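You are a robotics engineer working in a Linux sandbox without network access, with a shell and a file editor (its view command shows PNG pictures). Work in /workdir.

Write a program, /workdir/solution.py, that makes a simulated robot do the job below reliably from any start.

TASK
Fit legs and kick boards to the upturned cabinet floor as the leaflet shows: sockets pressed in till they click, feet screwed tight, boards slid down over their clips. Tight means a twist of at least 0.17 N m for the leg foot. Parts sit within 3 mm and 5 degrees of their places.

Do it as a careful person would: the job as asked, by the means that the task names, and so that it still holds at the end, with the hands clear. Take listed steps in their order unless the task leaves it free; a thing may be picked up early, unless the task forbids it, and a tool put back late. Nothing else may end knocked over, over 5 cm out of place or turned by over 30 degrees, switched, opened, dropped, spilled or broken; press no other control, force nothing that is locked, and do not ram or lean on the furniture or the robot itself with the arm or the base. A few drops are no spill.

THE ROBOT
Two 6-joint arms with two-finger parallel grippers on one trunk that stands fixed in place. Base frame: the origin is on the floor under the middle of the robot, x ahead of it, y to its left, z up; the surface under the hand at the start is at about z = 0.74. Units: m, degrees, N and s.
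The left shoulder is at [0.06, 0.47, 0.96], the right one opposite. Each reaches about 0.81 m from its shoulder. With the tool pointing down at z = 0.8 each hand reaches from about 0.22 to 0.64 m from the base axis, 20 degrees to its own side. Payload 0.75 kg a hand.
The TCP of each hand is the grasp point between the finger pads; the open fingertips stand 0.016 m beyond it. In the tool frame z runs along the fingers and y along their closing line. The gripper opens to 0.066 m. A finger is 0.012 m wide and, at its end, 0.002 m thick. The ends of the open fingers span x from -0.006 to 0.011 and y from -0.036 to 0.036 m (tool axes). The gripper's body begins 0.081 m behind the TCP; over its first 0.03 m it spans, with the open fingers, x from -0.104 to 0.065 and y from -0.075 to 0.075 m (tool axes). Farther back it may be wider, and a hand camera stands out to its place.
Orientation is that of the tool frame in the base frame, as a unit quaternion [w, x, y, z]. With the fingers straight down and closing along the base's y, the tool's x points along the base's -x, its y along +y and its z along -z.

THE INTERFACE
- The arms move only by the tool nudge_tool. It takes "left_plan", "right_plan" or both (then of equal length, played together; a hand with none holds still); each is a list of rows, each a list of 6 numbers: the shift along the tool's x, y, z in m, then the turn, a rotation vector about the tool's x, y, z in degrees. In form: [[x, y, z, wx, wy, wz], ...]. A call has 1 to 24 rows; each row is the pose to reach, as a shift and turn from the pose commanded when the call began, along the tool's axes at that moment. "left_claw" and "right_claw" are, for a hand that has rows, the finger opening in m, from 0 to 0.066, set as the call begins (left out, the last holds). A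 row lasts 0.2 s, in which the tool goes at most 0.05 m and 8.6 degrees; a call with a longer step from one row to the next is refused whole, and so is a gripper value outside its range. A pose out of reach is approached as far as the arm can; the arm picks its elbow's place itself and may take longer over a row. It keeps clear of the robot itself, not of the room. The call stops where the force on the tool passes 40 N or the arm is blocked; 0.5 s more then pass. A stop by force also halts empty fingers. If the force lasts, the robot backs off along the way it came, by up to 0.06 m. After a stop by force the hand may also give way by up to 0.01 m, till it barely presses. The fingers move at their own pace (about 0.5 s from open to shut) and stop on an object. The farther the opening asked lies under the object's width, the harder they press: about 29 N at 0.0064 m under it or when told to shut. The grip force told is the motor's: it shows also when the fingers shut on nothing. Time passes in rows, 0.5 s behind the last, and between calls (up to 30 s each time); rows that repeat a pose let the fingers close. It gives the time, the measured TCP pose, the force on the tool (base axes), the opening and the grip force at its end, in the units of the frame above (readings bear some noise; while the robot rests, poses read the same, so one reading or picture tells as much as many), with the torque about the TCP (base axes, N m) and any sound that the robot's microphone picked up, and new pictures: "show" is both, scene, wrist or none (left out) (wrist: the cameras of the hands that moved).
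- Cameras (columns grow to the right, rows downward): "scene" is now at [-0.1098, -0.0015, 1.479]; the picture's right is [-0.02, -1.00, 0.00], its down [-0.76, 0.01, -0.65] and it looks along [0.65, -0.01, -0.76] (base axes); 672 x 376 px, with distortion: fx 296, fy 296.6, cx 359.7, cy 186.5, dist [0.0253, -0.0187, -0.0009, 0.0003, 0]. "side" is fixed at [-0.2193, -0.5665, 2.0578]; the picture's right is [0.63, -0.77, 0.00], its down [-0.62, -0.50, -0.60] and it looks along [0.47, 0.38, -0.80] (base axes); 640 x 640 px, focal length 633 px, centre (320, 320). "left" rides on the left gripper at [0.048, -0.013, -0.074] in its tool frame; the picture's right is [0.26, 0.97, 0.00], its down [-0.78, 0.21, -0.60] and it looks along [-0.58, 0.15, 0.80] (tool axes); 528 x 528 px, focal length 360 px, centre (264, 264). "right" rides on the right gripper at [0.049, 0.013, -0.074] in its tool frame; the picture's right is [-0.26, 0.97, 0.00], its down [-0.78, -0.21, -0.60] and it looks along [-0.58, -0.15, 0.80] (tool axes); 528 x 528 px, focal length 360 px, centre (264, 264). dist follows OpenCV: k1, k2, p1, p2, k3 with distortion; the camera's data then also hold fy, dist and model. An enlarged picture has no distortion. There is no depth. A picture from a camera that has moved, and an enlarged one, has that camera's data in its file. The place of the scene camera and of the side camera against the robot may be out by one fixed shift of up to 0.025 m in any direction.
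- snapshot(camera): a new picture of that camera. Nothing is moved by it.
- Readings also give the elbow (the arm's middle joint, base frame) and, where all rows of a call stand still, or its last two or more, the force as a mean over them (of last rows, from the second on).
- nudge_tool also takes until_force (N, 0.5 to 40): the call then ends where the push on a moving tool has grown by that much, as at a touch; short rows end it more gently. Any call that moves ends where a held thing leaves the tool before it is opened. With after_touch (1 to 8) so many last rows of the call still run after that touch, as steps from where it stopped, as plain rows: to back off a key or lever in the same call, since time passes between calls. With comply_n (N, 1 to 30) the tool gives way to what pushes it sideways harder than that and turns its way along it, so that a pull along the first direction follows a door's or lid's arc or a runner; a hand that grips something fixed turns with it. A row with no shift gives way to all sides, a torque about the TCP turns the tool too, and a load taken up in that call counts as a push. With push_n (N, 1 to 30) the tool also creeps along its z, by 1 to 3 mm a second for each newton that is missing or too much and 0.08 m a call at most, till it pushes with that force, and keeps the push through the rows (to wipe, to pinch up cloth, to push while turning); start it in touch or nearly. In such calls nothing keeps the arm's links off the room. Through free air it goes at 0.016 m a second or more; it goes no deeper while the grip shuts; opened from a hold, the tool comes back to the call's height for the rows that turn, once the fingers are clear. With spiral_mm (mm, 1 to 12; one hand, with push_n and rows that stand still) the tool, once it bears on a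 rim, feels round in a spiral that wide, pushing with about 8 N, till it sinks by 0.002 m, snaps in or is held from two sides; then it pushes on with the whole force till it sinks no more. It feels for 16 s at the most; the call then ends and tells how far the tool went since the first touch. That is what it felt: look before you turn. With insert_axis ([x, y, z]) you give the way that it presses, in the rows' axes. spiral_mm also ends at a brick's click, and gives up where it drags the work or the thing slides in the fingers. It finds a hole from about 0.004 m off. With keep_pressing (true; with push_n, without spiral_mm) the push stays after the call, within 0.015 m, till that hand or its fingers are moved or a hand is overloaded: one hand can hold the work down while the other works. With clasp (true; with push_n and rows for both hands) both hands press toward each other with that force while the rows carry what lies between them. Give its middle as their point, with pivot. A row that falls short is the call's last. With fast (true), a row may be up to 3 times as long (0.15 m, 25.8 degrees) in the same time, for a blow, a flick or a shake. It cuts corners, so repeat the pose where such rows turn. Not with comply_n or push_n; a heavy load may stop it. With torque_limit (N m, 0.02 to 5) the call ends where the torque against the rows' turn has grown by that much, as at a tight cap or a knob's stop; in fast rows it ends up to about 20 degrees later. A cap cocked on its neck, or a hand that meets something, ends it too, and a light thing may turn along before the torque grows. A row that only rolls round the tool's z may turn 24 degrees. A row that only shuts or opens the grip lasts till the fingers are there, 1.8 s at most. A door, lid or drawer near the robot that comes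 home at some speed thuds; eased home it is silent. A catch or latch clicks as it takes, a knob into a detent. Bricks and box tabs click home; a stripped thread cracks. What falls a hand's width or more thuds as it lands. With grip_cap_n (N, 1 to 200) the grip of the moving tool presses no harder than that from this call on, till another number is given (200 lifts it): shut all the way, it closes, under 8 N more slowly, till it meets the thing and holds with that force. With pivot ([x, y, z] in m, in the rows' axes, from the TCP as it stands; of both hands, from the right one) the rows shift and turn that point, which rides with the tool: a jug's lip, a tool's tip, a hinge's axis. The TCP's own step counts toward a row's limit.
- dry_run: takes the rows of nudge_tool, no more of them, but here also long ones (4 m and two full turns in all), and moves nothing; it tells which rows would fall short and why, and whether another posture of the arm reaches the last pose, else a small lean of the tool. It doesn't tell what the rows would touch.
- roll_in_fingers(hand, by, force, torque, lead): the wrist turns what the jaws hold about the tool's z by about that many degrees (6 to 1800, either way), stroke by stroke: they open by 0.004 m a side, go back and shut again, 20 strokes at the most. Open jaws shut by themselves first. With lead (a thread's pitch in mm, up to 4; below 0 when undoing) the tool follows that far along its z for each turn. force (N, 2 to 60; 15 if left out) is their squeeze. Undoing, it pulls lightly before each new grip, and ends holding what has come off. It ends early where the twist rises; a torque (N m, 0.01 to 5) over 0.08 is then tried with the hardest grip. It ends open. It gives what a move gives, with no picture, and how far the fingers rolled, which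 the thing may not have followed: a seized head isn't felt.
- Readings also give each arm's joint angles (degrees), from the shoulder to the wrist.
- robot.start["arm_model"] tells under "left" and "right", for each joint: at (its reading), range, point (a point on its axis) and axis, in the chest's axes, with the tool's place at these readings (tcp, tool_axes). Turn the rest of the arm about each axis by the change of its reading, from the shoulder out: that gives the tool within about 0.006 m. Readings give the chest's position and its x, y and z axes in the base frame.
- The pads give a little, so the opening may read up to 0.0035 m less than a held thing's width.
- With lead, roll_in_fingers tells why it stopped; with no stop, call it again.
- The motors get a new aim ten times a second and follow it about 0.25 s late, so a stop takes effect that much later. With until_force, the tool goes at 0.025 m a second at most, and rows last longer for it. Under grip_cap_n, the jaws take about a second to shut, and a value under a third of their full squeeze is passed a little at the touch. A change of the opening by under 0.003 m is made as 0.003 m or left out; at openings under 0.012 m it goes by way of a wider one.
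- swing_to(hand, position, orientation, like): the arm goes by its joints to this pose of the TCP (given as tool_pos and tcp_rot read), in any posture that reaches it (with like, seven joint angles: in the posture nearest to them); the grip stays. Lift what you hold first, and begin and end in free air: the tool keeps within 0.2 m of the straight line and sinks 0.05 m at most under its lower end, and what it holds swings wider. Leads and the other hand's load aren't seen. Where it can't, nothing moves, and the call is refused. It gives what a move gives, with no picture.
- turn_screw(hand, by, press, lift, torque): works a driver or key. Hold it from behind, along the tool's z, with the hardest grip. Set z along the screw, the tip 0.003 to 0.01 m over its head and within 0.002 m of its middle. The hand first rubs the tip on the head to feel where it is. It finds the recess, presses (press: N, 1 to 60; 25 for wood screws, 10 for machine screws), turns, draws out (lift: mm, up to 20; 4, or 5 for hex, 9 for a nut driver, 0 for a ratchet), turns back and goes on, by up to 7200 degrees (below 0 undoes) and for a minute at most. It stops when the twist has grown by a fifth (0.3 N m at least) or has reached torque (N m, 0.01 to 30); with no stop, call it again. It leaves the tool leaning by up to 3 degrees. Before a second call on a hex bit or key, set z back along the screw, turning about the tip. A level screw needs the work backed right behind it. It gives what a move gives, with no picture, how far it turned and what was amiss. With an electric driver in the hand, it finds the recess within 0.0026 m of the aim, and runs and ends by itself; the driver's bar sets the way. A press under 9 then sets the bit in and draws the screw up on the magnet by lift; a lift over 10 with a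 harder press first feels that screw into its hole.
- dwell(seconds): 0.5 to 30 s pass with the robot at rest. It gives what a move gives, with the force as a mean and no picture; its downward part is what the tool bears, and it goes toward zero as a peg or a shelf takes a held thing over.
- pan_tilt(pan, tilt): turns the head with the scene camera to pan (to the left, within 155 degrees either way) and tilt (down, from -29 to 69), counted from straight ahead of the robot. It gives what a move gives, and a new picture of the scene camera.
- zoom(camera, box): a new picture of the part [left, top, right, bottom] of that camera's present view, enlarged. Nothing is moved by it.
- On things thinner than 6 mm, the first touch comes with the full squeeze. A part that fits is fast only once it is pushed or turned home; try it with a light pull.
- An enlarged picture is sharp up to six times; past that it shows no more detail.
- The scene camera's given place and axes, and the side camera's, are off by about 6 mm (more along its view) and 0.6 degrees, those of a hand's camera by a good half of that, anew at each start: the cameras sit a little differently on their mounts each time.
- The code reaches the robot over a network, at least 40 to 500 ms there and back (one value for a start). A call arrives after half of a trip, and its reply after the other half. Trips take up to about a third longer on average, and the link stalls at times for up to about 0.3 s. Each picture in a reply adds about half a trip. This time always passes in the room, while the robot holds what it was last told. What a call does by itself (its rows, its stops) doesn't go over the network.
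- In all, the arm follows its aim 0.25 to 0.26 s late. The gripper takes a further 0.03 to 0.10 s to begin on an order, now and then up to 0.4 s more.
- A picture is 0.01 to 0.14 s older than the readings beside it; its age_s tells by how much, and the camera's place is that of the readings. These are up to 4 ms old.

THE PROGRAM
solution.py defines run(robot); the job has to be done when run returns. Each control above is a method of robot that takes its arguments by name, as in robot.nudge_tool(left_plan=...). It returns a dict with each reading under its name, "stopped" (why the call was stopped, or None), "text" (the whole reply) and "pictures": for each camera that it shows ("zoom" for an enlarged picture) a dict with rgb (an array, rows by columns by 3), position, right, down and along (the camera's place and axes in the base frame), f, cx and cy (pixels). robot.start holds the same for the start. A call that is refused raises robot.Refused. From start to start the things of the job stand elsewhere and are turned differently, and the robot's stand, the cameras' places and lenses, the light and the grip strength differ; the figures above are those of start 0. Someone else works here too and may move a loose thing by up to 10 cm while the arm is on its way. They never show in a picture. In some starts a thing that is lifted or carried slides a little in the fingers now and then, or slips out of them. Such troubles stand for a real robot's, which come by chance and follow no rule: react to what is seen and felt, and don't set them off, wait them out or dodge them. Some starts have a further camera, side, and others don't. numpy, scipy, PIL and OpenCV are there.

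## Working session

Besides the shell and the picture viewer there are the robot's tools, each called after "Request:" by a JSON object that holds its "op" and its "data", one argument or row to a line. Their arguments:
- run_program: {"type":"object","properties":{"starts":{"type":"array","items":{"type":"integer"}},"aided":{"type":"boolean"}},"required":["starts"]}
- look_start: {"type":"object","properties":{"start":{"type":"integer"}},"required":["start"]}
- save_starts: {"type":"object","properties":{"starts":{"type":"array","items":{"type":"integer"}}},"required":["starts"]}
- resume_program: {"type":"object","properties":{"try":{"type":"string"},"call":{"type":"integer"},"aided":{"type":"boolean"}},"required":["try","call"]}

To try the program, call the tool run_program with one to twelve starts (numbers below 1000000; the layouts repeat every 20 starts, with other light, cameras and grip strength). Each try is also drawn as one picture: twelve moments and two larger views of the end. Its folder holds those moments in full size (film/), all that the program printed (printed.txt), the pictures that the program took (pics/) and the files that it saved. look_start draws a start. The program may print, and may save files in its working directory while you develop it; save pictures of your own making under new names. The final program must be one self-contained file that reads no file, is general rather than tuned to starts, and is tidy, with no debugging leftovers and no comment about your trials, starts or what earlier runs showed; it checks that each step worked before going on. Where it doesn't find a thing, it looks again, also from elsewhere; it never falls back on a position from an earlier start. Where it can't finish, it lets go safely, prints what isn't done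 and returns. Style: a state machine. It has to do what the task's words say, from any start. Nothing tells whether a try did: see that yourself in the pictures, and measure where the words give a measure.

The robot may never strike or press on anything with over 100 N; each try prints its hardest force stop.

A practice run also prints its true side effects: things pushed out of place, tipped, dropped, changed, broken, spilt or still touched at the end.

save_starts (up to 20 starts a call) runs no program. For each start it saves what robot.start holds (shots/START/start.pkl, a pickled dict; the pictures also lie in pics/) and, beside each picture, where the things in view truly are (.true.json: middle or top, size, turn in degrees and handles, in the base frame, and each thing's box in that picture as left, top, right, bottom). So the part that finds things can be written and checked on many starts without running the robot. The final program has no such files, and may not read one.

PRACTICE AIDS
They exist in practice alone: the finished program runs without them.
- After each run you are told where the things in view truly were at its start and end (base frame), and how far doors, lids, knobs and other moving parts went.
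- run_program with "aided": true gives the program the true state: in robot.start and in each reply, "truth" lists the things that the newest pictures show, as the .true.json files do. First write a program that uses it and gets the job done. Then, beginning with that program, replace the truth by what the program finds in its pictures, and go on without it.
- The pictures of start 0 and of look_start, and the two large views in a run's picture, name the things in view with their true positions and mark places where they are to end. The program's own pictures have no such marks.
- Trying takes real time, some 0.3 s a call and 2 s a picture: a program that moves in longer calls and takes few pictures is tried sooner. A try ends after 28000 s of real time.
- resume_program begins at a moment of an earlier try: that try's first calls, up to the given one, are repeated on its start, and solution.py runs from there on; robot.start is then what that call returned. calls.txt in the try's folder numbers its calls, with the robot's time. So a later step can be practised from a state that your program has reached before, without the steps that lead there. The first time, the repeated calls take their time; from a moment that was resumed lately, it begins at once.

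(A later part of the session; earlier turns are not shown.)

```bash
cd /workdir && sed -n 290,540p src/p6_things.py
```

```text
            for _, frame in sorted(rated, key=lambda one: -one[0]):
                if len(best) < kept and not any(kind.alike(frame, other, 3 * coarse * MM, 0.7 * spread) for other in best):
                    best.append(frame)
            frames = [landed for frame in best for landed in world.landings(kind, frame, view.eye)[:2]] or best
        for frame in frames:
            others = screens(world.all(*PARTS), Thing(kind, frame))
            frame = fit_shape(shape, frame, view, FREE, (2, 1.5, 1, 0.7), others)[0]
            for landed in world.landings(kind, frame, view.eye):
                yield Thing(kind, fit_shape(shape, landed, view, (0, 1, 3, 4, 5), (1.5, 0.8, 0.5), others)[0])

    def add(self, kinds, least, lying=False):
        """Put the best suited things of these kinds into the world, up to their numbers."""
        found = [one for kind in kinds if self.world.missing(kind) for one in self.candidates(kind, lying)]
        for _, thing in sorted(found, key=lambda one: -one[0]):
            if self.world.missing(thing.kind) and not self.world.overlaps(thing):
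                self.rate(thing)
                if thing.score > least + 0.2 * self.world.refuted(thing):
                    thing.faint = thing.kind in PARTS and thing.score < 0.5
                    self.world.things.append(thing)

    def review(self):
        """Drop the loose things that no longer show where they were; whether there were any."""
        gone = []
        for thing in self.world.loose(*PARTS, STRIPS, RACKS):
            frame, before = thing.frame, thing.score
            thing.frame = self.refine(thing, 4.6 * MM)
            if self.rate(thing)[0] > 0.35 and thing.score < min(0.3, 0.5 * before):
                gone.append(thing)
            thing.frame, thing.score = frame, max(thing.score, 0.8 * before)
        self.world.things = [thing for thing in self.world.things if thing not in gone]
        return bool(gone)

    def judge(self, thing):
        """Measure a fitted board or trim, less strictly after each try; a board may turn out to be beside its seat."""
        seat, middle = thing.seat, pose(thing.kind.shape.middle)
        thing.frame = self.refine(thing, 6 * MM, range(-9, 10, 3)) if thing.kind is TRIMS else self.refine(thing, 0.04)
        x, y, *_, angle = pose_step(inverse(self.world.home(seat) @ middle) @ thing.frame @ middle)
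        thing.misfit = max(np.hypot(x, y) / (3 * MM), abs(angle) / (5 * DEG))
        allowed = np.interp(thing.tries, (1, MOST_TRIES), (0.62 if thing.kind is TRIMS else 0.76, 0.9))
        cramped = bool(self.world.empty(STEPS[-1])) and seat.away * x < 0.8 * MM
        thing.askew = thing.tries < MOST_TRIES and (cramped or thing.misfit > allowed)
        if thing.kind in BOARDS and thing.misfit > 2:
            thing.loosen()

    def add_card(self):
        shifts = disc(0.16, 3 * MM)
        shifts = shifts[abs(shifts[:, 0]) < 0.05]
        frames = [self.world.floor @ shift(0.265, 0, BENCH_Z - FLOOR_Z) @ turn("z", angle) @ turn("y", 25)
                  for angle in range(-15, 16)]
        scores = np.array([edge_scores(self.view, CARD, frame, shifts, 3 * MM) for frame in frames])
        which, where = np.unravel_index(scores.argmax(), scores.shape)
        self.world.things.append(Thing(CARDS, pose(shifts[where]) @ frames[which]))

    def complete(self):
        """Look for all that is missing: first for what shows clearly, then for the rest."""
        if self.world.missing(CARDS):
            self.add_card()
        self.add((STRIPS,), 0.06)
        self.add(BOARDS, 0.35, lying=True)
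        self.add((RACKS,), 0.15)
        for least, lying in ((0.58, False), (0.45, True), (0.33, True)):
            self.add(PARTS, least, lying)
        self.add((STRIPS, RACKS), 0.15)

    def find_floor(self):
        """Follow the cabinet floor, which is loose, to where it now lies."""
        world = self.world
        others = screens(world.things, world.panel)
        for radius, angles, step in ((0.012, range(-2, 3), 1.2 * MM), (0.12, range(-30, 31), 3 * MM)):
            frame = search_shape(PANEL, world.floor, self.view, radius, angles, others, step)
            frame, share = fit_shape(PANEL, frame, self.view, blurs=(3, 1.5, 0.8, 0.5, 0.3), others=others)
            if share > 0.5:
                return world.move_floor(frame)
        raise Trouble("the cabinet floor was not made out")


@dataclass(eq=False)
class Seat:
    """A part's place in the floor's frame, what guides it, how deep it goes, and how far short it is let go.

    For a board, away is the sense along its length that leads from the corner.
    """
    kind: Kind
    frame: np.ndarray
    guides: tuple
    depth: float
    short: float = 0.0
    away: int = 0

    def aside(self, lengthwise, outward):
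        """A board's shift by so many millimetres away from the corner and from the legs."""
        return shift(self.away * lengthwise * MM, -abs(self.away) * outward * MM)

    @property
    def ease(self):
        """The shift within its play that leaves room between the trim and the boards' ends."""
        return shift(-0.5 * MM, -0.5 * MM) if self.kind is TRIMS else self.aside(1.6, 0.3)


def on_leg(kind, leg, guide, bottom, depth, angle=0, short=0):
    return Seat(kind, pose(LEGS[leg] + bottom * MM * UP) @ turn("z", angle), (guide,), depth * MM, short * MM)


# The leaflet's steps. Legs are numbered front left, front right, back right, back left.
STEPS = (
    [on_leg(SOCKETS, leg, PANELS, -11, 11) for leg in (3, 2, 0, 1)],
    [on_leg(POSTS, leg, SOCKETS, 5, 24) for leg in (3, 2, 0, 1)],
    [on_leg(CLIPS, leg, POSTS, 29, 56, 180) for leg in (0, 1)],
    [on_leg(CLIPS, 2, POSTS, 29, 56, -90), on_leg(CLIPS, 1, POSTS, 43, 42, -90)],
    [on_leg(FEET, leg, POSTS, 63.7, 21.2, short=12) for leg in (3, 2, 0, 1)],
    [Seat(LONG_BOARDS, shift(-100.8 * MM, 15 * MM) @ turn("z", -90), (CLIPS,), 43 * MM, away=-1)],
    [Seat(SHORT_BOARDS, shift(7.5 * MM, -120.8 * MM), (CLIPS,), 57 * MM, away=1)],
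    [Seat(TRIMS, shift(-108.8 * MM, -128.8 * MM), BOARDS, 90 * MM, 16.5 * MM)])
SEATS = [seat for step in STEPS for seat in step]


class World:
    """What is known to be on the bench, and what went wrong so far."""

    def __init__(self, floor):
        self.panel = Thing(PANELS, floor)
        self.things, self.bench = [self.panel], BENCH + floor[:2, 3]
        self.failures, self.phantoms, self.random = [], [], np.random.default_rng(0)

    @property
    def floor(self):
        return self.panel.frame

    def home(self, seat):
        return self.floor @ seat.frame

    def berth(self, seat):
        """Where a part stands when it is let go in a seat."""
        return raised(self.home(seat), seat.short)

    def guides(self, seat):
        """The things along which a part slides into a seat, the lowest first."""
        near = self.touching(Thing(seat.kind, self.home(seat)))
        return sorted((thing for thing in near if thing.kind in seat.guides and (thing.seat or thing.kind is PANELS)),
                      key=lambda thing: round(thing.frame[2, 3], 3))

    def mouth(self, seat, guide):
        """The point at which a part enters a guide."""
        points, top = apply(self.home(seat), seat.kind.shape.points), guide.corners[:, 2].max()
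        near = points[guide.distance(points) < 3 * MM]
        return np.r_[(near.min(0) + near.max(0))[:2] / 2, top]

    def all(self, *kinds):
        return [thing for thing in self.things if thing.kind in kinds]

    def loose(self, *kinds):
        return [thing for thing in self.all(*kinds) if not thing.seat]

    def unfinished(self):
        return [thing for thing in self.things if thing.seat and (thing.askew or not thing.fast)]

    def missing(self, kind):
        return kind.count - len(self.all(kind))

    def empty(self, seats):
        filled = [thing.seat for thing in self.things]
        return [seat for seat in seats if seat not in filled]

    def open_seats(self):
        """The seats still to be filled in the first step that is not done."""
        return next(filter(None, map(self.empty, STEPS)), [])

    def niches(self, kind):
        """Poses inside other things in which one of this kind may stand."""
        if kind is RACKS:
            return [raised(board.frame @ shift(x * MM, y * MM), BENCH_Z - board.frame[2, 3]) for board in self.loose(*BOARDS)
                    if board.kind.upright(board.frame) for x in range(-30, 31, 10) for y in (-46, 30)]
        return [frame for seat in self.open_seats() if seat.kind is kind for frame in (self.home(seat), self.berth(seat))]

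    def adopt(self):
        """Count the loose parts that stand in an open seat as put there."""
        for thing, seat in itertools.product(self.loose(*PARTS), self.open_seats()):
            if thing.kind is seat.kind and not thing.seat and self.empty([seat]):
                for frame, twin in itertools.product((self.home(seat), self.berth(seat)), thing.kind.twins):
                    if (np.array(gap(thing.frame @ twin, frame)) < (4 * MM, 12 * DEG)).all():
                        thing.seat, thing.frame = seat, frame

    def touching(self, thing):
        points = apply(thing.frame, thing.kind.shape.points)
        return [other for other in self.things if other is not thing and other.distance(points).min() < 3 * MM]

    def dismiss(self, thing):
        self.things.remove(thing)
        self.phantoms.append(thing)

    def refuted(self, thing):
        """How often a closer look found no such thing at this place."""
        return sum(other.kind is thing.kind and np.linalg.norm(other.middle - thing.middle) < 0.012 for other in self.phantoms)

    def mishaps(self, arm, tools):
        """The extra cost of tool poses that are like those in which something went wrong."""
        costs = np.zeros(len(tools))
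        for failed in (tool for other, tool in self.failures if other is arm):
            near = np.linalg.norm(tools[:, :2, 3] - failed[:2, 3], axis=1) < 0.035
            costs += 2.0 * near * ((tools[:, :3, :3] * failed[:3, :3]).sum((1, 2)) > 2.9)
        return costs

    def move_floor(self, frame):
        for thing in self.things:
            if thing is not self.panel and (thing.seat or self.on_floor(thing)):
                thing.frame = frame @ inverse(self.floor) @ thing.frame
        self.panel.frame = frame

    def on_floor(self, thing):
        return self.panel.covers(thing.middle[None])[0]

    def support(self, kind, points):
        """How far above the bench a thing of this kind stands at these points."""
        heights = np.zeros(len(points))
        for holder, kinds, height in ((PANELS, PARTS, FLOOR_Z - BENCH_Z), (STRIPS, (FEET,), POCKET)):
            for thing in self.all(holder) if kind in kinds else ():
                heights[thing.covers(points)] = height
        return heights

    def landings(self, kind, frame, eye):
        """The poses along the line of sight in which a part at this slant bears on the bench or on a thing."""
        thing = Thing(kind, frame)
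        ray = (thing.middle - eye) / (thing.middle - eye)[2]
        rises = BENCH_Z - thing.corners[:, 2].min() + np.arange(0, 0.12, 2 * MM)
        points, free = apply(frame, kind.skin) + rises[:, None, None] * ray, np.ones(len(rises), bool)
        for shape, place, _ in screens(self.things, thing):
            free &= shape.distance(apply(inverse(place), points)).min(1) > -2 * MM
        return [pose(rise * ray) @ frame for rise in rises[free & ~np.r_[False, free[:-1]]]]

    def behind_card(self, points):
        local = apply(inverse(self.all(CARDS)[0].frame), points)
        return (local[:, 0] > -3 * MM) & (abs(local[:, 1]) < CARD.high[1])

    def overlaps(self, thing):
        if thing.kind in PARTS and self.behind_card(thing.corners).any():
            return True
        points = apply(thing.frame, thing.kind.filling)
        rivals = self.all(*PARTS) if thing.kind in PARTS else self.things
        return any((other.distance(points) < (-MM if other.seat else 3 * MM)).mean() > (0.5 if other.seat else 0.08)
                   for other in rivals if other is not thing)

    def foreseen(self, kind):
        """This world with all that is fitted before the last part of a kind, and that part's seat."""
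        seat = [seat for seat in SEATS if seat.kind is kind][-1]
        later = copy.copy(self)
        later.things = self.things + [Thing(other.kind, self.home(other), other) for other in self.empty(SEATS[:SEATS.index(seat)])]
        return later, seat
```

```bash
cd /workdir && sed -n 1,310p src/p8_skills.py
```

```text
# ---------------------------------------------------------------- skills

ROOM = 40 * MM
PITCH = 3 * MM
TIGHT_TWIST = 0.33
FINE_BLURS = 1.5, 1.0, 0.5, 0.3, 0.2
STAGGER = 13 * MM
SNAP_FORCES = 12, 18, 24, 29, 34


class Hand(Arm):
    """An arm at work among the things on the bench.

    Fine moves steer the load, whose pose in the tool is the hold, or else the bare tool.
    The nose is the point of it that matters most.
    """

    def __init__(self, robot, side):
        super().__init__(robot, side)
        self.world = self.load = self.width = None
        self.hold, self.nose = np.eye(4), PAD
        self.bias, self.parked = np.zeros(6), False

    # Moving about

    def room(self, path):
        """The clearance of the hand and its load in each of these postures."""
        tools = self.tool_at(path)
        gaps = arm_clearance(self.world, self, tools, self.opening, [self.load], most=ROOM)
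        if self.load:
            points = apply(tools @ self.hold, self.load.kind.skin)
            gaps = np.minimum(gaps, clearance(self.world, points, [self.load], most=ROOM))
        return gaps

    def crowding(self, path):
        if np.isnan(path).any():
            return np.inf
        gaps = self.room(path)
        return np.mean((1 - gaps / ROOM) ** 4) + 10 * (gaps < 3 * MM).sum()

    def ascent(self, joints, height):
        """The freest way up from a posture."""
        tool = self.tool_at(joints)
        rises = np.linspace(0, 1, 7)[:, None] * (height - tool[2, 3])
        if rises[-1] < 5 * MM:
            return joints[None]
        inward = (self.shoulder - tool[:3, 3]) * [1, 1, 0]
        ways = [self.solve(np.array([pose(rise * (UP + lean * unit(inward))) @ tool for rise in rises]), SLACK)
                for lean in (0, 0.3, 0.7, 1.2)]
        ways.append(joints - rises / np.linalg.norm(inward) * [0, 1, 0, 0, 0, 0])
        stretches = [max(0, 1 - way[-1, 2] / (28 * DEG)) for way in ways]
        return ways[np.argmin([self.crowding(way) + 0.01 * k + 0.3 * stretches[k] for k, way in enumerate(ways)])]

    def travel(self, goal, claw=None):
        """Go to a posture over the top of everything."""
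        if np.isnan(goal).any():
            raise Trouble(f"the {self.side} arm cannot reach that far")
        options, self.parked = [], False
        for height in (0.9, 0.95, 1.0, 1.06):
            up, down = self.ascent(self.joints, height), self.ascent(goal, height)
            tucked = [np.r_[way[-1, 0], self.rest[1:3], 0, self.rest[4], way[-1, 5]] for way in (up, down)]
            for via in ([], tucked[1:], tucked):
                corners = np.array([up[-1], *via, down[-1]])
                crowding = self.crowding(np.linspace(corners[:-1], corners[1:], 14).reshape(-1, 6)) * len(corners)
                options.append((crowding + 0.002 * len(options), [*up[1:], *np.repeat(corners, 2, 0), *down[-2::-1]]))
                if crowding < 0.002:
                    break
            if min(option[0] for option in options) < 0.02:
                break
        self.follow(min(options, key=lambda option: option[0])[1], claw)

    def lift(self, height=0.04):
        """Go straight up as far as the arm reaches, and with a load till that is out of what it stands in."""
        if self.load:
            self.load.frame = self.frame
            tops = [thing.corners[:, 2].max() for thing in self.world.touching(self.load) if thing.kind is not CARDS]
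            height = max(height, max(tops, default=0) + 0.012 - self.load.corners[:, 2].min())
        path = self.solve(np.array([raised(self.tool, rise) for rise in np.arange(6 * MM, height + 3 * MM, 6 * MM)]), SLACK)
        self.follow([self.joints, *itertools.takewhile(lambda joints: np.isfinite(joints[0]), path)])

    def park(self):
        if not self.parked:
            self.travel(self.rest)
            self.swing(self.rest)
            self.parked = True

    def grasp(self, claw):
        self.send([self.aim] * 4, claw)

    # Fine moves

    @property
    def frame(self):
        return self.tool @ self.hold

    def postures(self, frames):
        joints = self.solve(np.asarray(frames) @ inverse(self.hold), SLACK)
        if np.isnan(joints).any():
            raise Trouble(f"the {self.side} arm cannot reach that far")
        return joints

    def stroke(self, frame, distances, way=-1, force=0.0, along=UP):
        """Aims that lead through these distances from a pose, going away (1) or toward it (-1)."""
        joints = self.postures([pose(distance * along) @ frame for distance in (*distances, distances[-1] + 5 * MM)])
        rates = joints[-1] - joints[-2]
        self.sense = way * np.sign(rates) * (abs(rates) > 0.075 * DEG)
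        return [one + self.lead(one, self.sense) + self.bias + self.yield_to(one, -force * along, self.tip(frame))
                for one in joints[:-1]]

    def glide(self, frames):
        """Aims that lead smoothly through these poses."""
        joints = self.postures(frames)
        senses = np.clip(np.gradient(joints, axis=0) / (0.6 * DEG), -1, 1)
        return [one + self.lead(one, sense) + self.bias for one, sense in zip(joints, senses)]

    def tip(self, frame):
        return apply(frame, self.nose[None])[0]

    def offset(self, frame):
        """How far the nose lies and is turned from where this pose would have it."""
        return np.r_[self.tip(self.frame) - self.tip(frame), pose_step(self.frame @ inverse(frame))[3:]]

    def sunk(self, frame):
        return -self.offset(frame)[2]

    def astray(self, frame, by=4 * MM):
        return np.linalg.norm(self.offset(frame)[:2]) > by

    def under(self, frame):
        """This pose, moved level to where the nose now is."""
        return pose(self.offset(frame)[:3] * [1, 1, 0]) @ frame

    def learn(self, frame, gain):
        errors = np.nan_to_num(self.solve(frame @ inverse(self.hold), SLACK) - self.joints)
        bias = self.bias + gain * errors
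        self.bias = bias / max(1, abs(bias).max() / (2.5 * DEG))

    def learn_line(self, frame, gain):
        """Learn from the nose's level offset and turn alone."""
        offset = self.offset(frame)
        self.learn(pose(-offset[:3] * [1, 1, 0]) @ spun(self.frame, self.tip(self.frame), turn("z", -offset[5] / DEG)), gain)

    def line_up(self, frame, distance, within, tries, along=UP):
        """Dip toward a pose again and again, learning where to aim, till the nose stops on its line."""
        goal = pose(distance * along) @ frame
        for _ in range(tries):
            self.send(self.stroke(goal, [8 * MM] * 2, 1, along=along)
                      + self.stroke(goal, np.array([7, 5.5, 4, 2.5, 1, 0, 0, 0]) * MM, along=along))
            offset, first = self.offset(goal), not self.bias.any()
            lever = self.load.kind.shape.high[0] if self.load else 0.02
            aligned = np.linalg.norm([*np.cross(offset[:3], along), offset[:3] @ along / 3, offset[5] * lever]) < within
            self.learn(goal, 0.9 if first else 0.3 if aligned else 0.5)
            if aligned:
                break

    # Taking and leaving

    def sight(self, thing):
        """Measure a resting thing from close by, trying the poses in which it looks alike from afar."""
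        kind, shape, world = thing.kind, thing.kind.shape, self.world
        view, others = self.look(thing.corners, 20 * MM), screens(world.things, thing)
        guesses = [thing.frame]
        if kind in (CLIPS, TRIMS) and not thing.seat:
            guesses += turned(shape, thing.frame, (90, 180, 270) if kind.upright(thing.frame) else (180,))
        if kind in (FEET, *BOARDS) and kind.upright(thing.frame) and not world.on_floor(thing):
            guesses.append(raised(thing.frame, 2 * BENCH_Z + POCKET - 2 * thing.corners[:, 2].min()))
        step = 1.5 * MM / np.linalg.norm((thing.corners - thing.middle)[:, :2], axis=1).max() / DEG
        found = [locate(shape, view, turned(shape, guess, np.arange(-4, 5) * step), disc(15 * MM, 1.2 * MM), LEVEL, others, 2)
                 for guess in guesses]
        leaning = [fit_leaning(shape, frame, view, others) for frame, share in found if share > 0.2]
        frame, share = max(found + [(frame, share - 0.07) for frame, share in leaning], key=lambda one: one[1])
        if 0.25 < share < 0.55:
            ray = (thing.middle - view.eye) / (thing.middle - view.eye)[2]
            heights = np.outer(np.arange(-14, 15, 3.5) * MM, ray)
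            perched = locate(shape, view, [frame], (heights[:, None] + disc(7 * MM, 1.2 * MM)).reshape(-1, 3), FREE, others, 6)
            frame, share = perched if perched[1] > max(share + 0.15, 0.55) else (frame, share)
        if share < 0.36:
            world.dismiss(thing)
            raise Trouble(f"a {kind.name} is not where it was")
        if kind is FEET:
            frame = frame @ turn("z", -pose_step(inverse(thing.frame) @ frame)[5] / DEG)
        thing.frame = by_bore(frame, view, others) if kind is POSTS else frame

    def approach(self, pick):
        """Hover over a thing and measure it; whether it lies as the pick supposes."""
        before = pick.thing.frame
        self.travel(self.solve(backed(before @ pick.approach, HOVER)), pick.opening)
        self.sight(pick.thing)
        return (np.array(gap(before, pick.thing.frame)) < (6 * MM, 6 * DEG)).all()

    def take(self, pick):
        """Close on a thing from the hover above it."""
        goal = pick.thing.frame @ pick.approach
        self.bias, back = np.zeros(6), unit(UP - goal[:3, 2])
        within = (pick.opening - pick.width) / 6
        self.line_up(goal, 22 * MM, within, 3, back)
        self.send(self.stroke(goal, np.array([17, 12, 8, 5, 3, 1.5, 0, 0, 0]) * MM, along=back))
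        if self.offset(goal)[:3] @ back > 5 * MM:
            raise Trouble(f"the fingers did not get down beside the {pick.thing.kind.name}")
        if np.linalg.norm(self.offset(goal)[:3] * [1, 1, 0.7]) > within:
            self.learn(goal, 0.6)
            self.line_up(goal, 0, within, 2, back)
        self.grasp(0)
        if abs(self.opening + 0.6 * MM - pick.width) > 3 * MM:
            self.grasp(pick.opening)
            raise Trouble(f"the fingers did not close on the {pick.thing.kind.name}")
        self.load, self.width, self.nose = pick.thing, pick.width, np.zeros(3)
        self.load.loosen()
        self.hold = step_pose(pose_step(inverse(self.tool) @ goal) * [1, 0, 1, 0, 1, 0]) @ inverse(pick.grip)

    def relabel(self, change):
        """Take the load to lie turned by this change, under which it looks alike."""
        self.hold, self.load.origin = self.hold @ change, self.load.origin @ change

    def unload(self):
        thing, self.load.frame = self.load, self.frame
        self.load, self.hold, self.nose = None, np.eye(4), PAD
        return thing

    def check_load(self):
        if self.load and self.opening < self.width - 6 * MM:
            lost = self.unload()
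            self.world.things.remove(lost)
            raise Trouble(f"a {lost.kind.name} slipped out of the fingers")

    def measure_load(self):
        """Find how the load lies in the fingers, between which it may slide and swivel; give the view of it."""
        self.check_load()
        shape, tool, frame = self.load.kind.shape, self.tool, self.frame
        view, pad = self.look(apply(frame, shape.corners)), apply(tool, PAD[None])[0]
        tool, frame = self.tool, self.frame
        shifts = disc(12 * MM, 1.2 * MM)[:, [0, 2, 1]] @ tool[:3, :3].T
        merit, found, share = -np.inf, frame, 0.0
        for angles in (range(-9, 10, 3), [*range(-36, -9, 3), *range(12, 37, 3)]):
            for angle in angles if share < 0.55 else ():
                guess = spun(frame, pad, step_pose(np.r_[0, 0, 0, tool[:3, 1] * angle * DEG]))
                fit = locate(shape, view, [guess], shifts, FREE, tries=2, blurs=FINE_BLURS)
                moved = pose_step(pose(-PAD) @ inverse(tool) @ fit[0] @ inverse(self.hold) @ pose(PAD))
                doubt = abs(moved) @ [4, 15, 3, 0.3, 0.15, 0.3 * (self.load.kind is not FEET)]
                if fit[1] - doubt > merit:
                    merit, (found, share) = fit[1] - doubt, fit
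        if share < 0.33:
            raise Trouble(f"the {self.load.kind.name} was not made out in the fingers")
        self.hold, self.load.frame = inverse(tool) @ found, found
        return view

    def feel_load(self):
        """Check the load after a touch; a long one swivels easily and is measured again."""
        if self.load.kind in (*BOARDS, TRIMS):
            self.measure_load()
        self.check_load()

    def let_go(self):
        """Open the fingers and draw them up from the load."""
        self.unload()
        self.grasp(self.width + 10 * MM)
        self.lift(0.035)

    def set_down(self, frame):
        """Stand the load on a free spot."""
        thing, self.nose = self.load, np.zeros(3)
        self.travel(self.postures(raised(frame, 0.03)))
        self.check_load()
        with contextlib.suppress(Trouble):
            self.measure_load()
        self.bias = np.zeros(6)
        self.line_up(frame, 5 * MM, 2.5 * MM, 2)
        self.send(self.stroke(frame, np.array([3.5, 2, 0.5, -1, -2.5, -2.5]) * MM))
        self.let_go()
        thing.frame, thing.score = frame, 0.6

    def abandon(self):
        """Lower the load onto whatever is under it, and let go."""
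        height = apply(self.frame, self.load.kind.shape.corners)[:, 2].min() - BENCH_Z
        with contextlib.suppress(Trouble):
            self.send(self.stroke(self.frame, -np.linspace(0, height, 20)), until_force=6)
        self.let_go()

    def withdraw(self):
        """Get clear of whatever the hand is at; a load that does not come up with it is let go."""
        with contextlib.suppress(Trouble):
            self.check_load()
        if not self.load:
            self.send([self.aim] * 4, self.opening + 8 * MM, grip_cap_n=200)
            return self.lift()
        try:
            self.lift()
        except Trouble:
            self.let_go()

    # Fitting

    def viewpoint(self, entry, guide, mouth):
        """A posture near the entry in which the hand's camera sees most of a guide's mouth past the load."""
        if self.load.kind in BOARDS:
            moves = np.array(list(itertools.product(range(-100, 101, 25), (-20, -40, -60, -90, 30), (16, 30, 75)))) * MM
            moves = moves @ entry[:3, :3].T
        else:
            moves = np.array(list(itertools.product(*[(0, -20, 20, -45, 45)] * 2, (16, 30)))) * MM
        tools = np.array([pose(move) @ entry for move in moves]) @ inverse(self.hold)
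        joints = self.solve(tools)
        room = self.room(np.nan_to_num(joints))
        merits = -4 * np.linalg.norm(moves, axis=1) - 5 * (room < 3 * MM) - np.maximum(0.6 - room / (20 * MM), 0)
        merits[np.isnan(joints[:, 0])] = -np.inf
        for k in np.flatnonzero(merits > merits.max() - 1):
            view = self.view_from(tools[k], self.opening)
            points = apply(guide.frame, guide.kind.shape.outline(apply(inverse(guide.frame), view.eye[None])[0])[1])
            points = points[np.linalg.norm(points - mouth, axis=1) < (0.025 if guide.kind is CLIPS else 0.045)]
            others = [(self.load.kind.shape, tools[k] @ self.hold, MM)]
            others += screens(self.world.all(FEET, POSTS), guide) * (guide.kind is CLIPS)
```

```bash
cd /workdir && sed -n 310,610p src/p8_skills.py
```

```text
            others += screens(self.world.all(FEET, POSTS), guide) * (guide.kind is CLIPS)
            merits[k] += view.clear(points, others).sum() / max(1, len(points))
        return joints[merits.argmax()]

    def measure_guide(self, guide, mouth):
        """How a guide is moved from where it should stand; a hidden clip is taken to be where its post holds it."""
        view = self.look(mouth + CORNERS * 0.035 - 0.01 * UP)
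        shape, others = guide.kind.shape, screens(self.world.things, guide)
        frames = turned(shape, guide.frame, (-3, 0, 3) if guide.kind is CLIPS else (0,))
        frame, share = locate(shape, view, frames, disc(5 * MM, 1.2 * MM), FREE if guide.kind is POSTS else UPRIGHT,
                              others, blurs=FINE_BLURS[1:])
        if share < 0.25 and guide.kind is not CLIPS:
            raise Trouble(f"the {guide.kind.name} was not made out past the {self.load.kind.name}")
        return np.eye(4) if share < 0.25 else frame @ inverse(guide.frame)

    def survey_seat(self, seat):
        """Measure the load and its guides; give the load's pose at the entry that suits them best, and their mouths."""
        start = raised(self.world.home(seat), seat.depth)
        rates, errors, mouths = [], [], []
        for guide in self.world.guides(seat):
            mouth = self.world.mouth(seat, guide)
            self.travel(self.viewpoint(start, guide, mouth))
            view = self.measure_load()
            if seat.kind is POSTS and by_bore(self.frame, view)[2, 2] < 0:
                self.relabel(flipped(POST, (1, 0, 0)))
                raise Trouble("the post is held upside down")
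            moved = self.measure_guide(guide, mouth)
            mouths.append((mouth, apply(moved, mouth[None])[0]))
            firm = guide.frame[None, :2, 1] if guide.kind in BOARDS else np.eye(2)
            rates += [*firm @ np.c_[np.eye(2), np.cross(UP, mouth - start[:3, 3])[:2]], [0, 0, 0.02]]
            errors += [*firm @ (mouths[-1][1] - mouth)[:2], 0.02 * heading(moved)]
        if not mouths:
            raise Trouble(f"there is nothing to hold the {seat.kind.name}")
        x, y, angle = np.linalg.lstsq(rates, errors)[0]
        rise = np.mean([seen[2] - planned[2] for planned, seen in mouths])
        entry = shift(x, y, rise) @ spun(start, start[:3, 3], turn("z", angle / DEG))
        return entry, [(apply(inverse(start), planned[None])[0] * [1, 1, 0], seen) for planned, seen in mouths]

    def peck(self, entry):
        """Dip the nose into its guide; whether it went in. A socket's pegs are tight from the start."""
        hint, enough = np.array((1.0, 2.3) if self.load.kind is SOCKETS else (1.5, 4.5)) * MM
        self.send(self.stroke(entry, [8 * MM] * 2, 1) + self.stroke(entry, np.arange(7, -5, -1.5) * MM)
                  + self.stroke(entry, [-5.5 * MM] * 3, force=1.0))
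        self.feel_load()
        if hint < self.sunk(entry) <= 4.5 * MM and not self.astray(entry):
            self.send(self.stroke(self.under(entry), np.array([-1.5, -3, -4, -4, -4]) * MM - self.sunk(entry), force=3.0))
            self.feel_load()
        return self.sunk(entry) > enough and not self.astray(entry)

    def probe(self, entry, reach, guided=False):
        """Peck at an entry, and then round about it; give the pose at which the nose went in, or None.

        The aim is learnt in free air, unless the load is already in a guide.
        """
        spokes = [shift()] * 3 + [shift(reach * np.cos(angle), reach * np.sin(angle)) for angle in np.arange(5) * 0.8 * np.pi]
        for aim in np.array(spokes) @ entry:
            if not guided:
                self.line_up(aim, 3.5 * MM, 1.4 * MM, 3)
            if self.peck(aim):
                return aim
            if guided:
                self.learn_line(aim, 0.4)
        return None

    def thread_rails(self, seat, entry, mouths, reach):
        """Bring a board in from the side and its rails over their clips in turn; give its pose at the second, or None."""
        options = []
        for (early, first), (late, second) in (mouths, mouths[::-1]):
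            roll = max(STAGGER - (first[2] - second[2]), 0) / (early[0] - late[0]) / DEG
            rolled = entry @ turn("y", roll)
            cost = strain(self, raised(rolled, 0.02) @ inverse(self.hold)) + (roll / 2) ** 2
            options.append((cost, rolled, ((early, first), (late, second))))
        _, rolled, order = min(options, key=lambda option: option[0])
        for number, (self.nose, mouth) in enumerate(order):
            stage = pose(mouth - self.tip(rolled)) @ rolled
            if number == 0:
                self.send(self.stroke(stage @ seat.aside(6, 20), [12 * MM] * 3))
                self.line_up(stage @ seat.aside(3, 6), 3 * MM, 2.5 * MM, 3)
            found = self.probe(stage, reach, guided=number > 0)
            if found is None:
                return None
        return pose(self.tip(found) - self.tip(entry)) @ entry

    def touch_boards(self, entry):
        """Set the leaning trim's tips on the boards; give the entry at the height that is felt."""
        rim = leaning(entry, -4.5, 0)
        self.line_up(rim, 5 * MM, 2 * MM, 3)
        self.send(self.stroke(rim, np.r_[3.5:-6:-1.5, -5.5, -5.5] * MM))
        self.feel_load()
        entry = raised(entry, -self.sunk(rim))
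        self.send(self.stroke(rim, np.array([0, 4, 8, 8]) * MM, 1))
        return entry

    def spread_boards(self, entry, pull):
        """Draw the boards' tops apart with the leaning trim's inner walls; whether it then sinks between them."""
        start, end, upright_bias = leaning(entry, 6, 2.3), leaning(entry, -pull, 4), self.bias
        ramp = self.tip(start) - self.tip(end)
        self.line_up(raised(end, 12 * MM), 6 * MM, 1.2 * MM, 4, unit(ramp))
        self.send(self.stroke(start, np.array([12, 12, 8, 5, 2.5, 1]) * MM)
                  + self.stroke(end, np.r_[1:0:11j, 0, 0] * np.linalg.norm(ramp), along=unit(ramp)))
        self.bias = upright_bias
        self.send(self.stroke(end, np.array([0, -1.5, -3, -4, -4, -4]) * MM, force=1.5))
        return self.sunk(end) > 2 * MM

    def hook_trim(self, entry, pull):
        """Bring the trim over the boards' ends leaning, and right it on the way down; give its entry, or None."""
        self.nose = TRIM_TIPS
        self.send(self.glide([leaning(entry, -4.5, -14, lean) for lean in np.linspace(0, TRIM_LEAN, 5)]))
        for _ in range(3):
            entry = self.touch_boards(entry)
            if self.spread_boards(entry, pull):
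                frames = [leaning(entry, -pull + (pull - 3) * share, 8 + 3 * share + 6 * share ** 3, TRIM_LEAN * (1 - share))
                          for share in np.linspace(0, 1, 13)]
                self.send(self.glide(frames) + self.stroke(frames[-1], np.array([-1, -2, -2]) * MM))
                self.feel_load()
                return entry if self.sunk(entry) > 10 * MM else None
            self.send(self.stroke(leaning(entry, -pull, 0), np.array([-2, 2, 8, 8]) * MM, 1))
            self.feel_load()
        return None

    def enter(self, seat):
        """Bring the load into its guides, searching wider each time; give its pose at their mouths."""
        self.bias = np.zeros(6)
        for reach, pull in ((0.7 * MM, 4.5), (1.3 * MM, 5.5), (1.9 * MM, 6.5)):
            entry, mouths = self.survey_seat(seat)
            if seat.kind in BOARDS:
                found = self.thread_rails(seat, entry, mouths, reach)
            elif seat.kind is TRIMS:
                found = self.hook_trim(entry, pull)
            else:
                found = self.probe(entry, reach)
            if found is not None:
                return found
            self.send(self.stroke(entry, np.linspace(-self.sunk(entry), 10 * MM, 6), 1)
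                      + self.stroke(entry @ seat.aside(6, 20), [10 * MM] * 2, 1))
        raise Trouble(f"the {seat.kind.name} would not go in")

    def slide(self, entry, depth, steered=False):
        """Go down along a guide, pushing harder only where it sticks; whether the depth was reached.

        If steered, the hand holds to the line within the guide's play.
        """
        step = (12 if steered else 20) * MM
        while self.sunk(entry) < depth - 2.5 * MM:
            before = self.sunk(entry)
            self.learn_line(entry, 0.4 * steered)
            for force in (0, 4, 9):
                heights = -np.linspace(self.sunk(entry), min(before + step, depth), 7)
                self.send(self.stroke(entry, np.r_[heights, heights[-1]], force=force))
                if self.astray(entry, 6 * MM):
                    raise Trouble("the hand was pushed off its line")
                if self.sunk(entry) > min(before + 0.4 * step, depth - 2.5 * MM):
                    break
            else:
                return False
        return True

    def clicked(self):
        return "snap" in self.heard or "click" in self.heard

    def press(self, entry, depth, forces):
        """Press home, harder and harder till there is a click; give the depth that was reached."""
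        line = self.under(entry)
        with contextlib.suppress(Trouble):
            for force in itertools.takewhile(lambda _: not self.clicked(), forces):
                self.send(self.stroke(line, [-depth] * 3, force=force))
        reached = self.sunk(entry)
        self.send(self.stroke(self.frame, [0] * 2))
        return reached

    def settle(self, goal):
        """Dip the load within its guides' play till it lands on this pose; a board's length counts most."""
        self.nose = apply(inverse(self.hold), PAD[None])[0]
        weights = (1, 0.3, 0) if self.load.kind in BOARDS else (0.7, 0.7, 0)
        for _ in range(7):
            self.send(self.stroke(goal, [7 * MM] * 2, 1) + self.stroke(goal, np.array([6, 4.5, 3, 1.5, 0.3, -0.7, -0.7, -0.7]) * MM))
            if np.linalg.norm(self.offset(goal)[:3] @ goal[:3, :3] * weights) < 0.45 * MM:
                break
            self.learn_line(goal, 0.6)

    def lower(self, seat, entry):
        """Take the load down its guides along the line of this pose; give how far short of its berth it stays."""
        depth, steered = entry[2, 3] - self.world.berth(seat)[2, 3], seat.kind in (*BOARDS, TRIMS)
        if seat.kind is SOCKETS:
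            self.press(entry, depth, SNAP_FORCES)
            if not self.clicked():
                raise Trouble("the socket did not click")
            return 0.0
        down = self.slide(entry, depth, steered)
        if not down:
            self.measure_load()
            ledge = self.sunk(entry)
            if ledge < depth - 6 * MM and self.probe(raised(entry, -ledge), 0.8 * MM, guided=True) is not None:
                down = self.slide(entry, depth, steered)
        if down and steered:
            self.settle(raised(entry, -depth))
        return depth - (self.sunk(entry) if steered else self.press(entry, depth, (3,)))

    def leave(self, seat, frame):
        """Let go of the load, which stands in a seat in this pose."""
        self.check_load()
        thing = self.load
        thing.seat, thing.fast = seat, seat.kind is SOCKETS
        try:
            self.let_go()
        finally:
            thing.frame = frame

    def fit(self, seat, twin):
        """Set the load into a seat, turned by one of its symmetries."""
        self.heard = ""
        self.relabel(inverse(twin))
        short = self.lower(seat, self.enter(seat) @ seat.ease)
        if short > (40 if seat.kind is TRIMS else 3.5) * MM:
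            raise Trouble(f"the {seat.kind.name} stuck on its way down")
        self.leave(seat, raised(self.world.berth(seat), short * (seat.kind is TRIMS)))

    def reseat(self, pick):
        """Lift a fitted board or trim a little, and set it down where it is at ease."""
        thing, seat = pick.thing, pick.thing.seat
        move = inverse(thing.frame) @ self.world.home(seat) @ seat.ease
        self.approach(pick)
        goal = thing.frame @ move
        self.take(pick)
        self.settle(goal)
        self.leave(seat, self.world.home(seat))

    # Making fast

    def gauge(self, thing, least=0.3):
        """Measure how far above its seat a thing stands; NaN if it does not show there."""
        shape, home = thing.kind.shape, self.world.home(thing.seat)
        view = self.look(np.r_[thing.corners, apply(home, shape.corners)], 12 * MM)
        others = screens([other for other in self.world.things if other.seat or other.kind is not thing.kind], thing)
        heights = np.arange(-2 * MM, max(thing.frame[2, 3] - home[2, 3], thing.seat.short) + 8 * MM, 1.2 * MM)
        shifts = (disc(2.5 * MM, 1.2 * MM)[:, None] + np.outer(heights, UP)).reshape(-1, 3)
        frame, share = locate(shape, view, [home], shifts, UPRIGHT, others, 4, slack=(3 * MM, 3 * DEG))
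        offset = frame[:3, 3] - home[:3, 3]
        if share < least or np.linalg.norm(offset[:2]) > 5.5 * MM:
            return np.nan
        thing.frame = raised(home, max(offset[2], 0))
        return offset[2]

    def tamp(self, thing, tool):
        """Push a thing down with the shut fingertips, and feel and see that it is home."""
        depth = thing.frame[2, 3] - self.world.home(thing.seat)[2, 3]
        self.travel(self.postures(raised(tool, 0.03)), 0)
        self.bias, self.heard = np.zeros(6), ""
        self.line_up(tool, 6 * MM, 2 * MM, 2)
        self.slide(tool, depth)
        felt = abs(self.press(tool, depth, SNAP_FORCES if thing.kind is SOCKETS else (5, 10)) - depth) < 3.5 * MM
        self.lift()
        self.grasp(OPEN)
        rise = self.gauge(thing)
        if not (felt if np.isnan(rise) else rise < 2 * MM):
            raise Trouble(f"the {thing.kind.name} is not home")

    def turn_wheel(self, tools, squeeze):
        """Pinch a wheel so lightly that it can slip, turn it, and come back open; give the twist at the end."""
        stride = 2 if tilt_of(tools[0]) < 11 and len(tools) > 12 else 1
        aims, twist = self.glide(tools)[::stride], 0.0
        with contextlib.suppress(Trouble):
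            self.send(aims[:1] * 6 + aims + aims[-1:] * 2, 0, grip_cap_n=squeeze, fast=stride > 1)
            twist = self.moment[2]
        reached = abs(self.postures(tools) - self.joints).sum(1).argmin()
        back = self.glide(tools[::-1])[len(tools) - 1 - reached::2 * stride] + self.glide(tools[[0, 0]])
        self.send([self.aim] * 3 + back, OPEN, grip_cap_n=200, fast=True)
        self.learn(tools[0], 0.3)
        return twist

    def screw(self, foot, sweep):
        """Wind a foot down with a light pinch, and tighten it with a firm one."""
        home, swept = pose(wheel_of(self.world.home(foot.seat))), SWEEP_STEP * np.arange(len(sweep))
        hovers = raised(pose(wheel_of(foot.frame)) @ sweep, 0.03)
        first = (strain(self, hovers) + swept / 360).argmin()
        self.travel(self.postures(hovers[first]), OPEN)
        self.bias, lowest, idle, squeeze = np.zeros(6), np.inf, 0, 12
        while idle < 900 + 2 * swept[-1]:
            rise = self.gauge(foot)
            if np.isnan(rise):
                raise Trouble("the foot was not made out on its post")
            tools = raised(home @ sweep, np.maximum(rise - swept / 360 * PITCH, 0))
            if lowest == np.inf:
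                descent = self.stroke(tools[first], np.array([20, 12, 6, 3, 0, 0]) * MM)
                self.send(descent + self.glide(tools[[*range(first, 0, -1), 0, 0]]))
            lowest, idle = (rise, 0) if rise < lowest - 0.7 * MM else (lowest, idle + max(swept[-1], 120))
            twist = max(self.turn_wheel(tools[:7], squeeze) for _ in range(2)) if rise < 1.2 * MM or idle > 350 else 0
            if twist > TIGHT_TWIST and rise < 2.5 * MM:
                return self.lift()
            if twist > TIGHT_TWIST / 2:
                squeeze, idle = min(squeeze + 2, 24), idle - swept[-1] / 2
            else:
                self.turn_wheel(tools, 7 if idle > 350 else 4)
        raise Trouble("the foot would not screw down")
```

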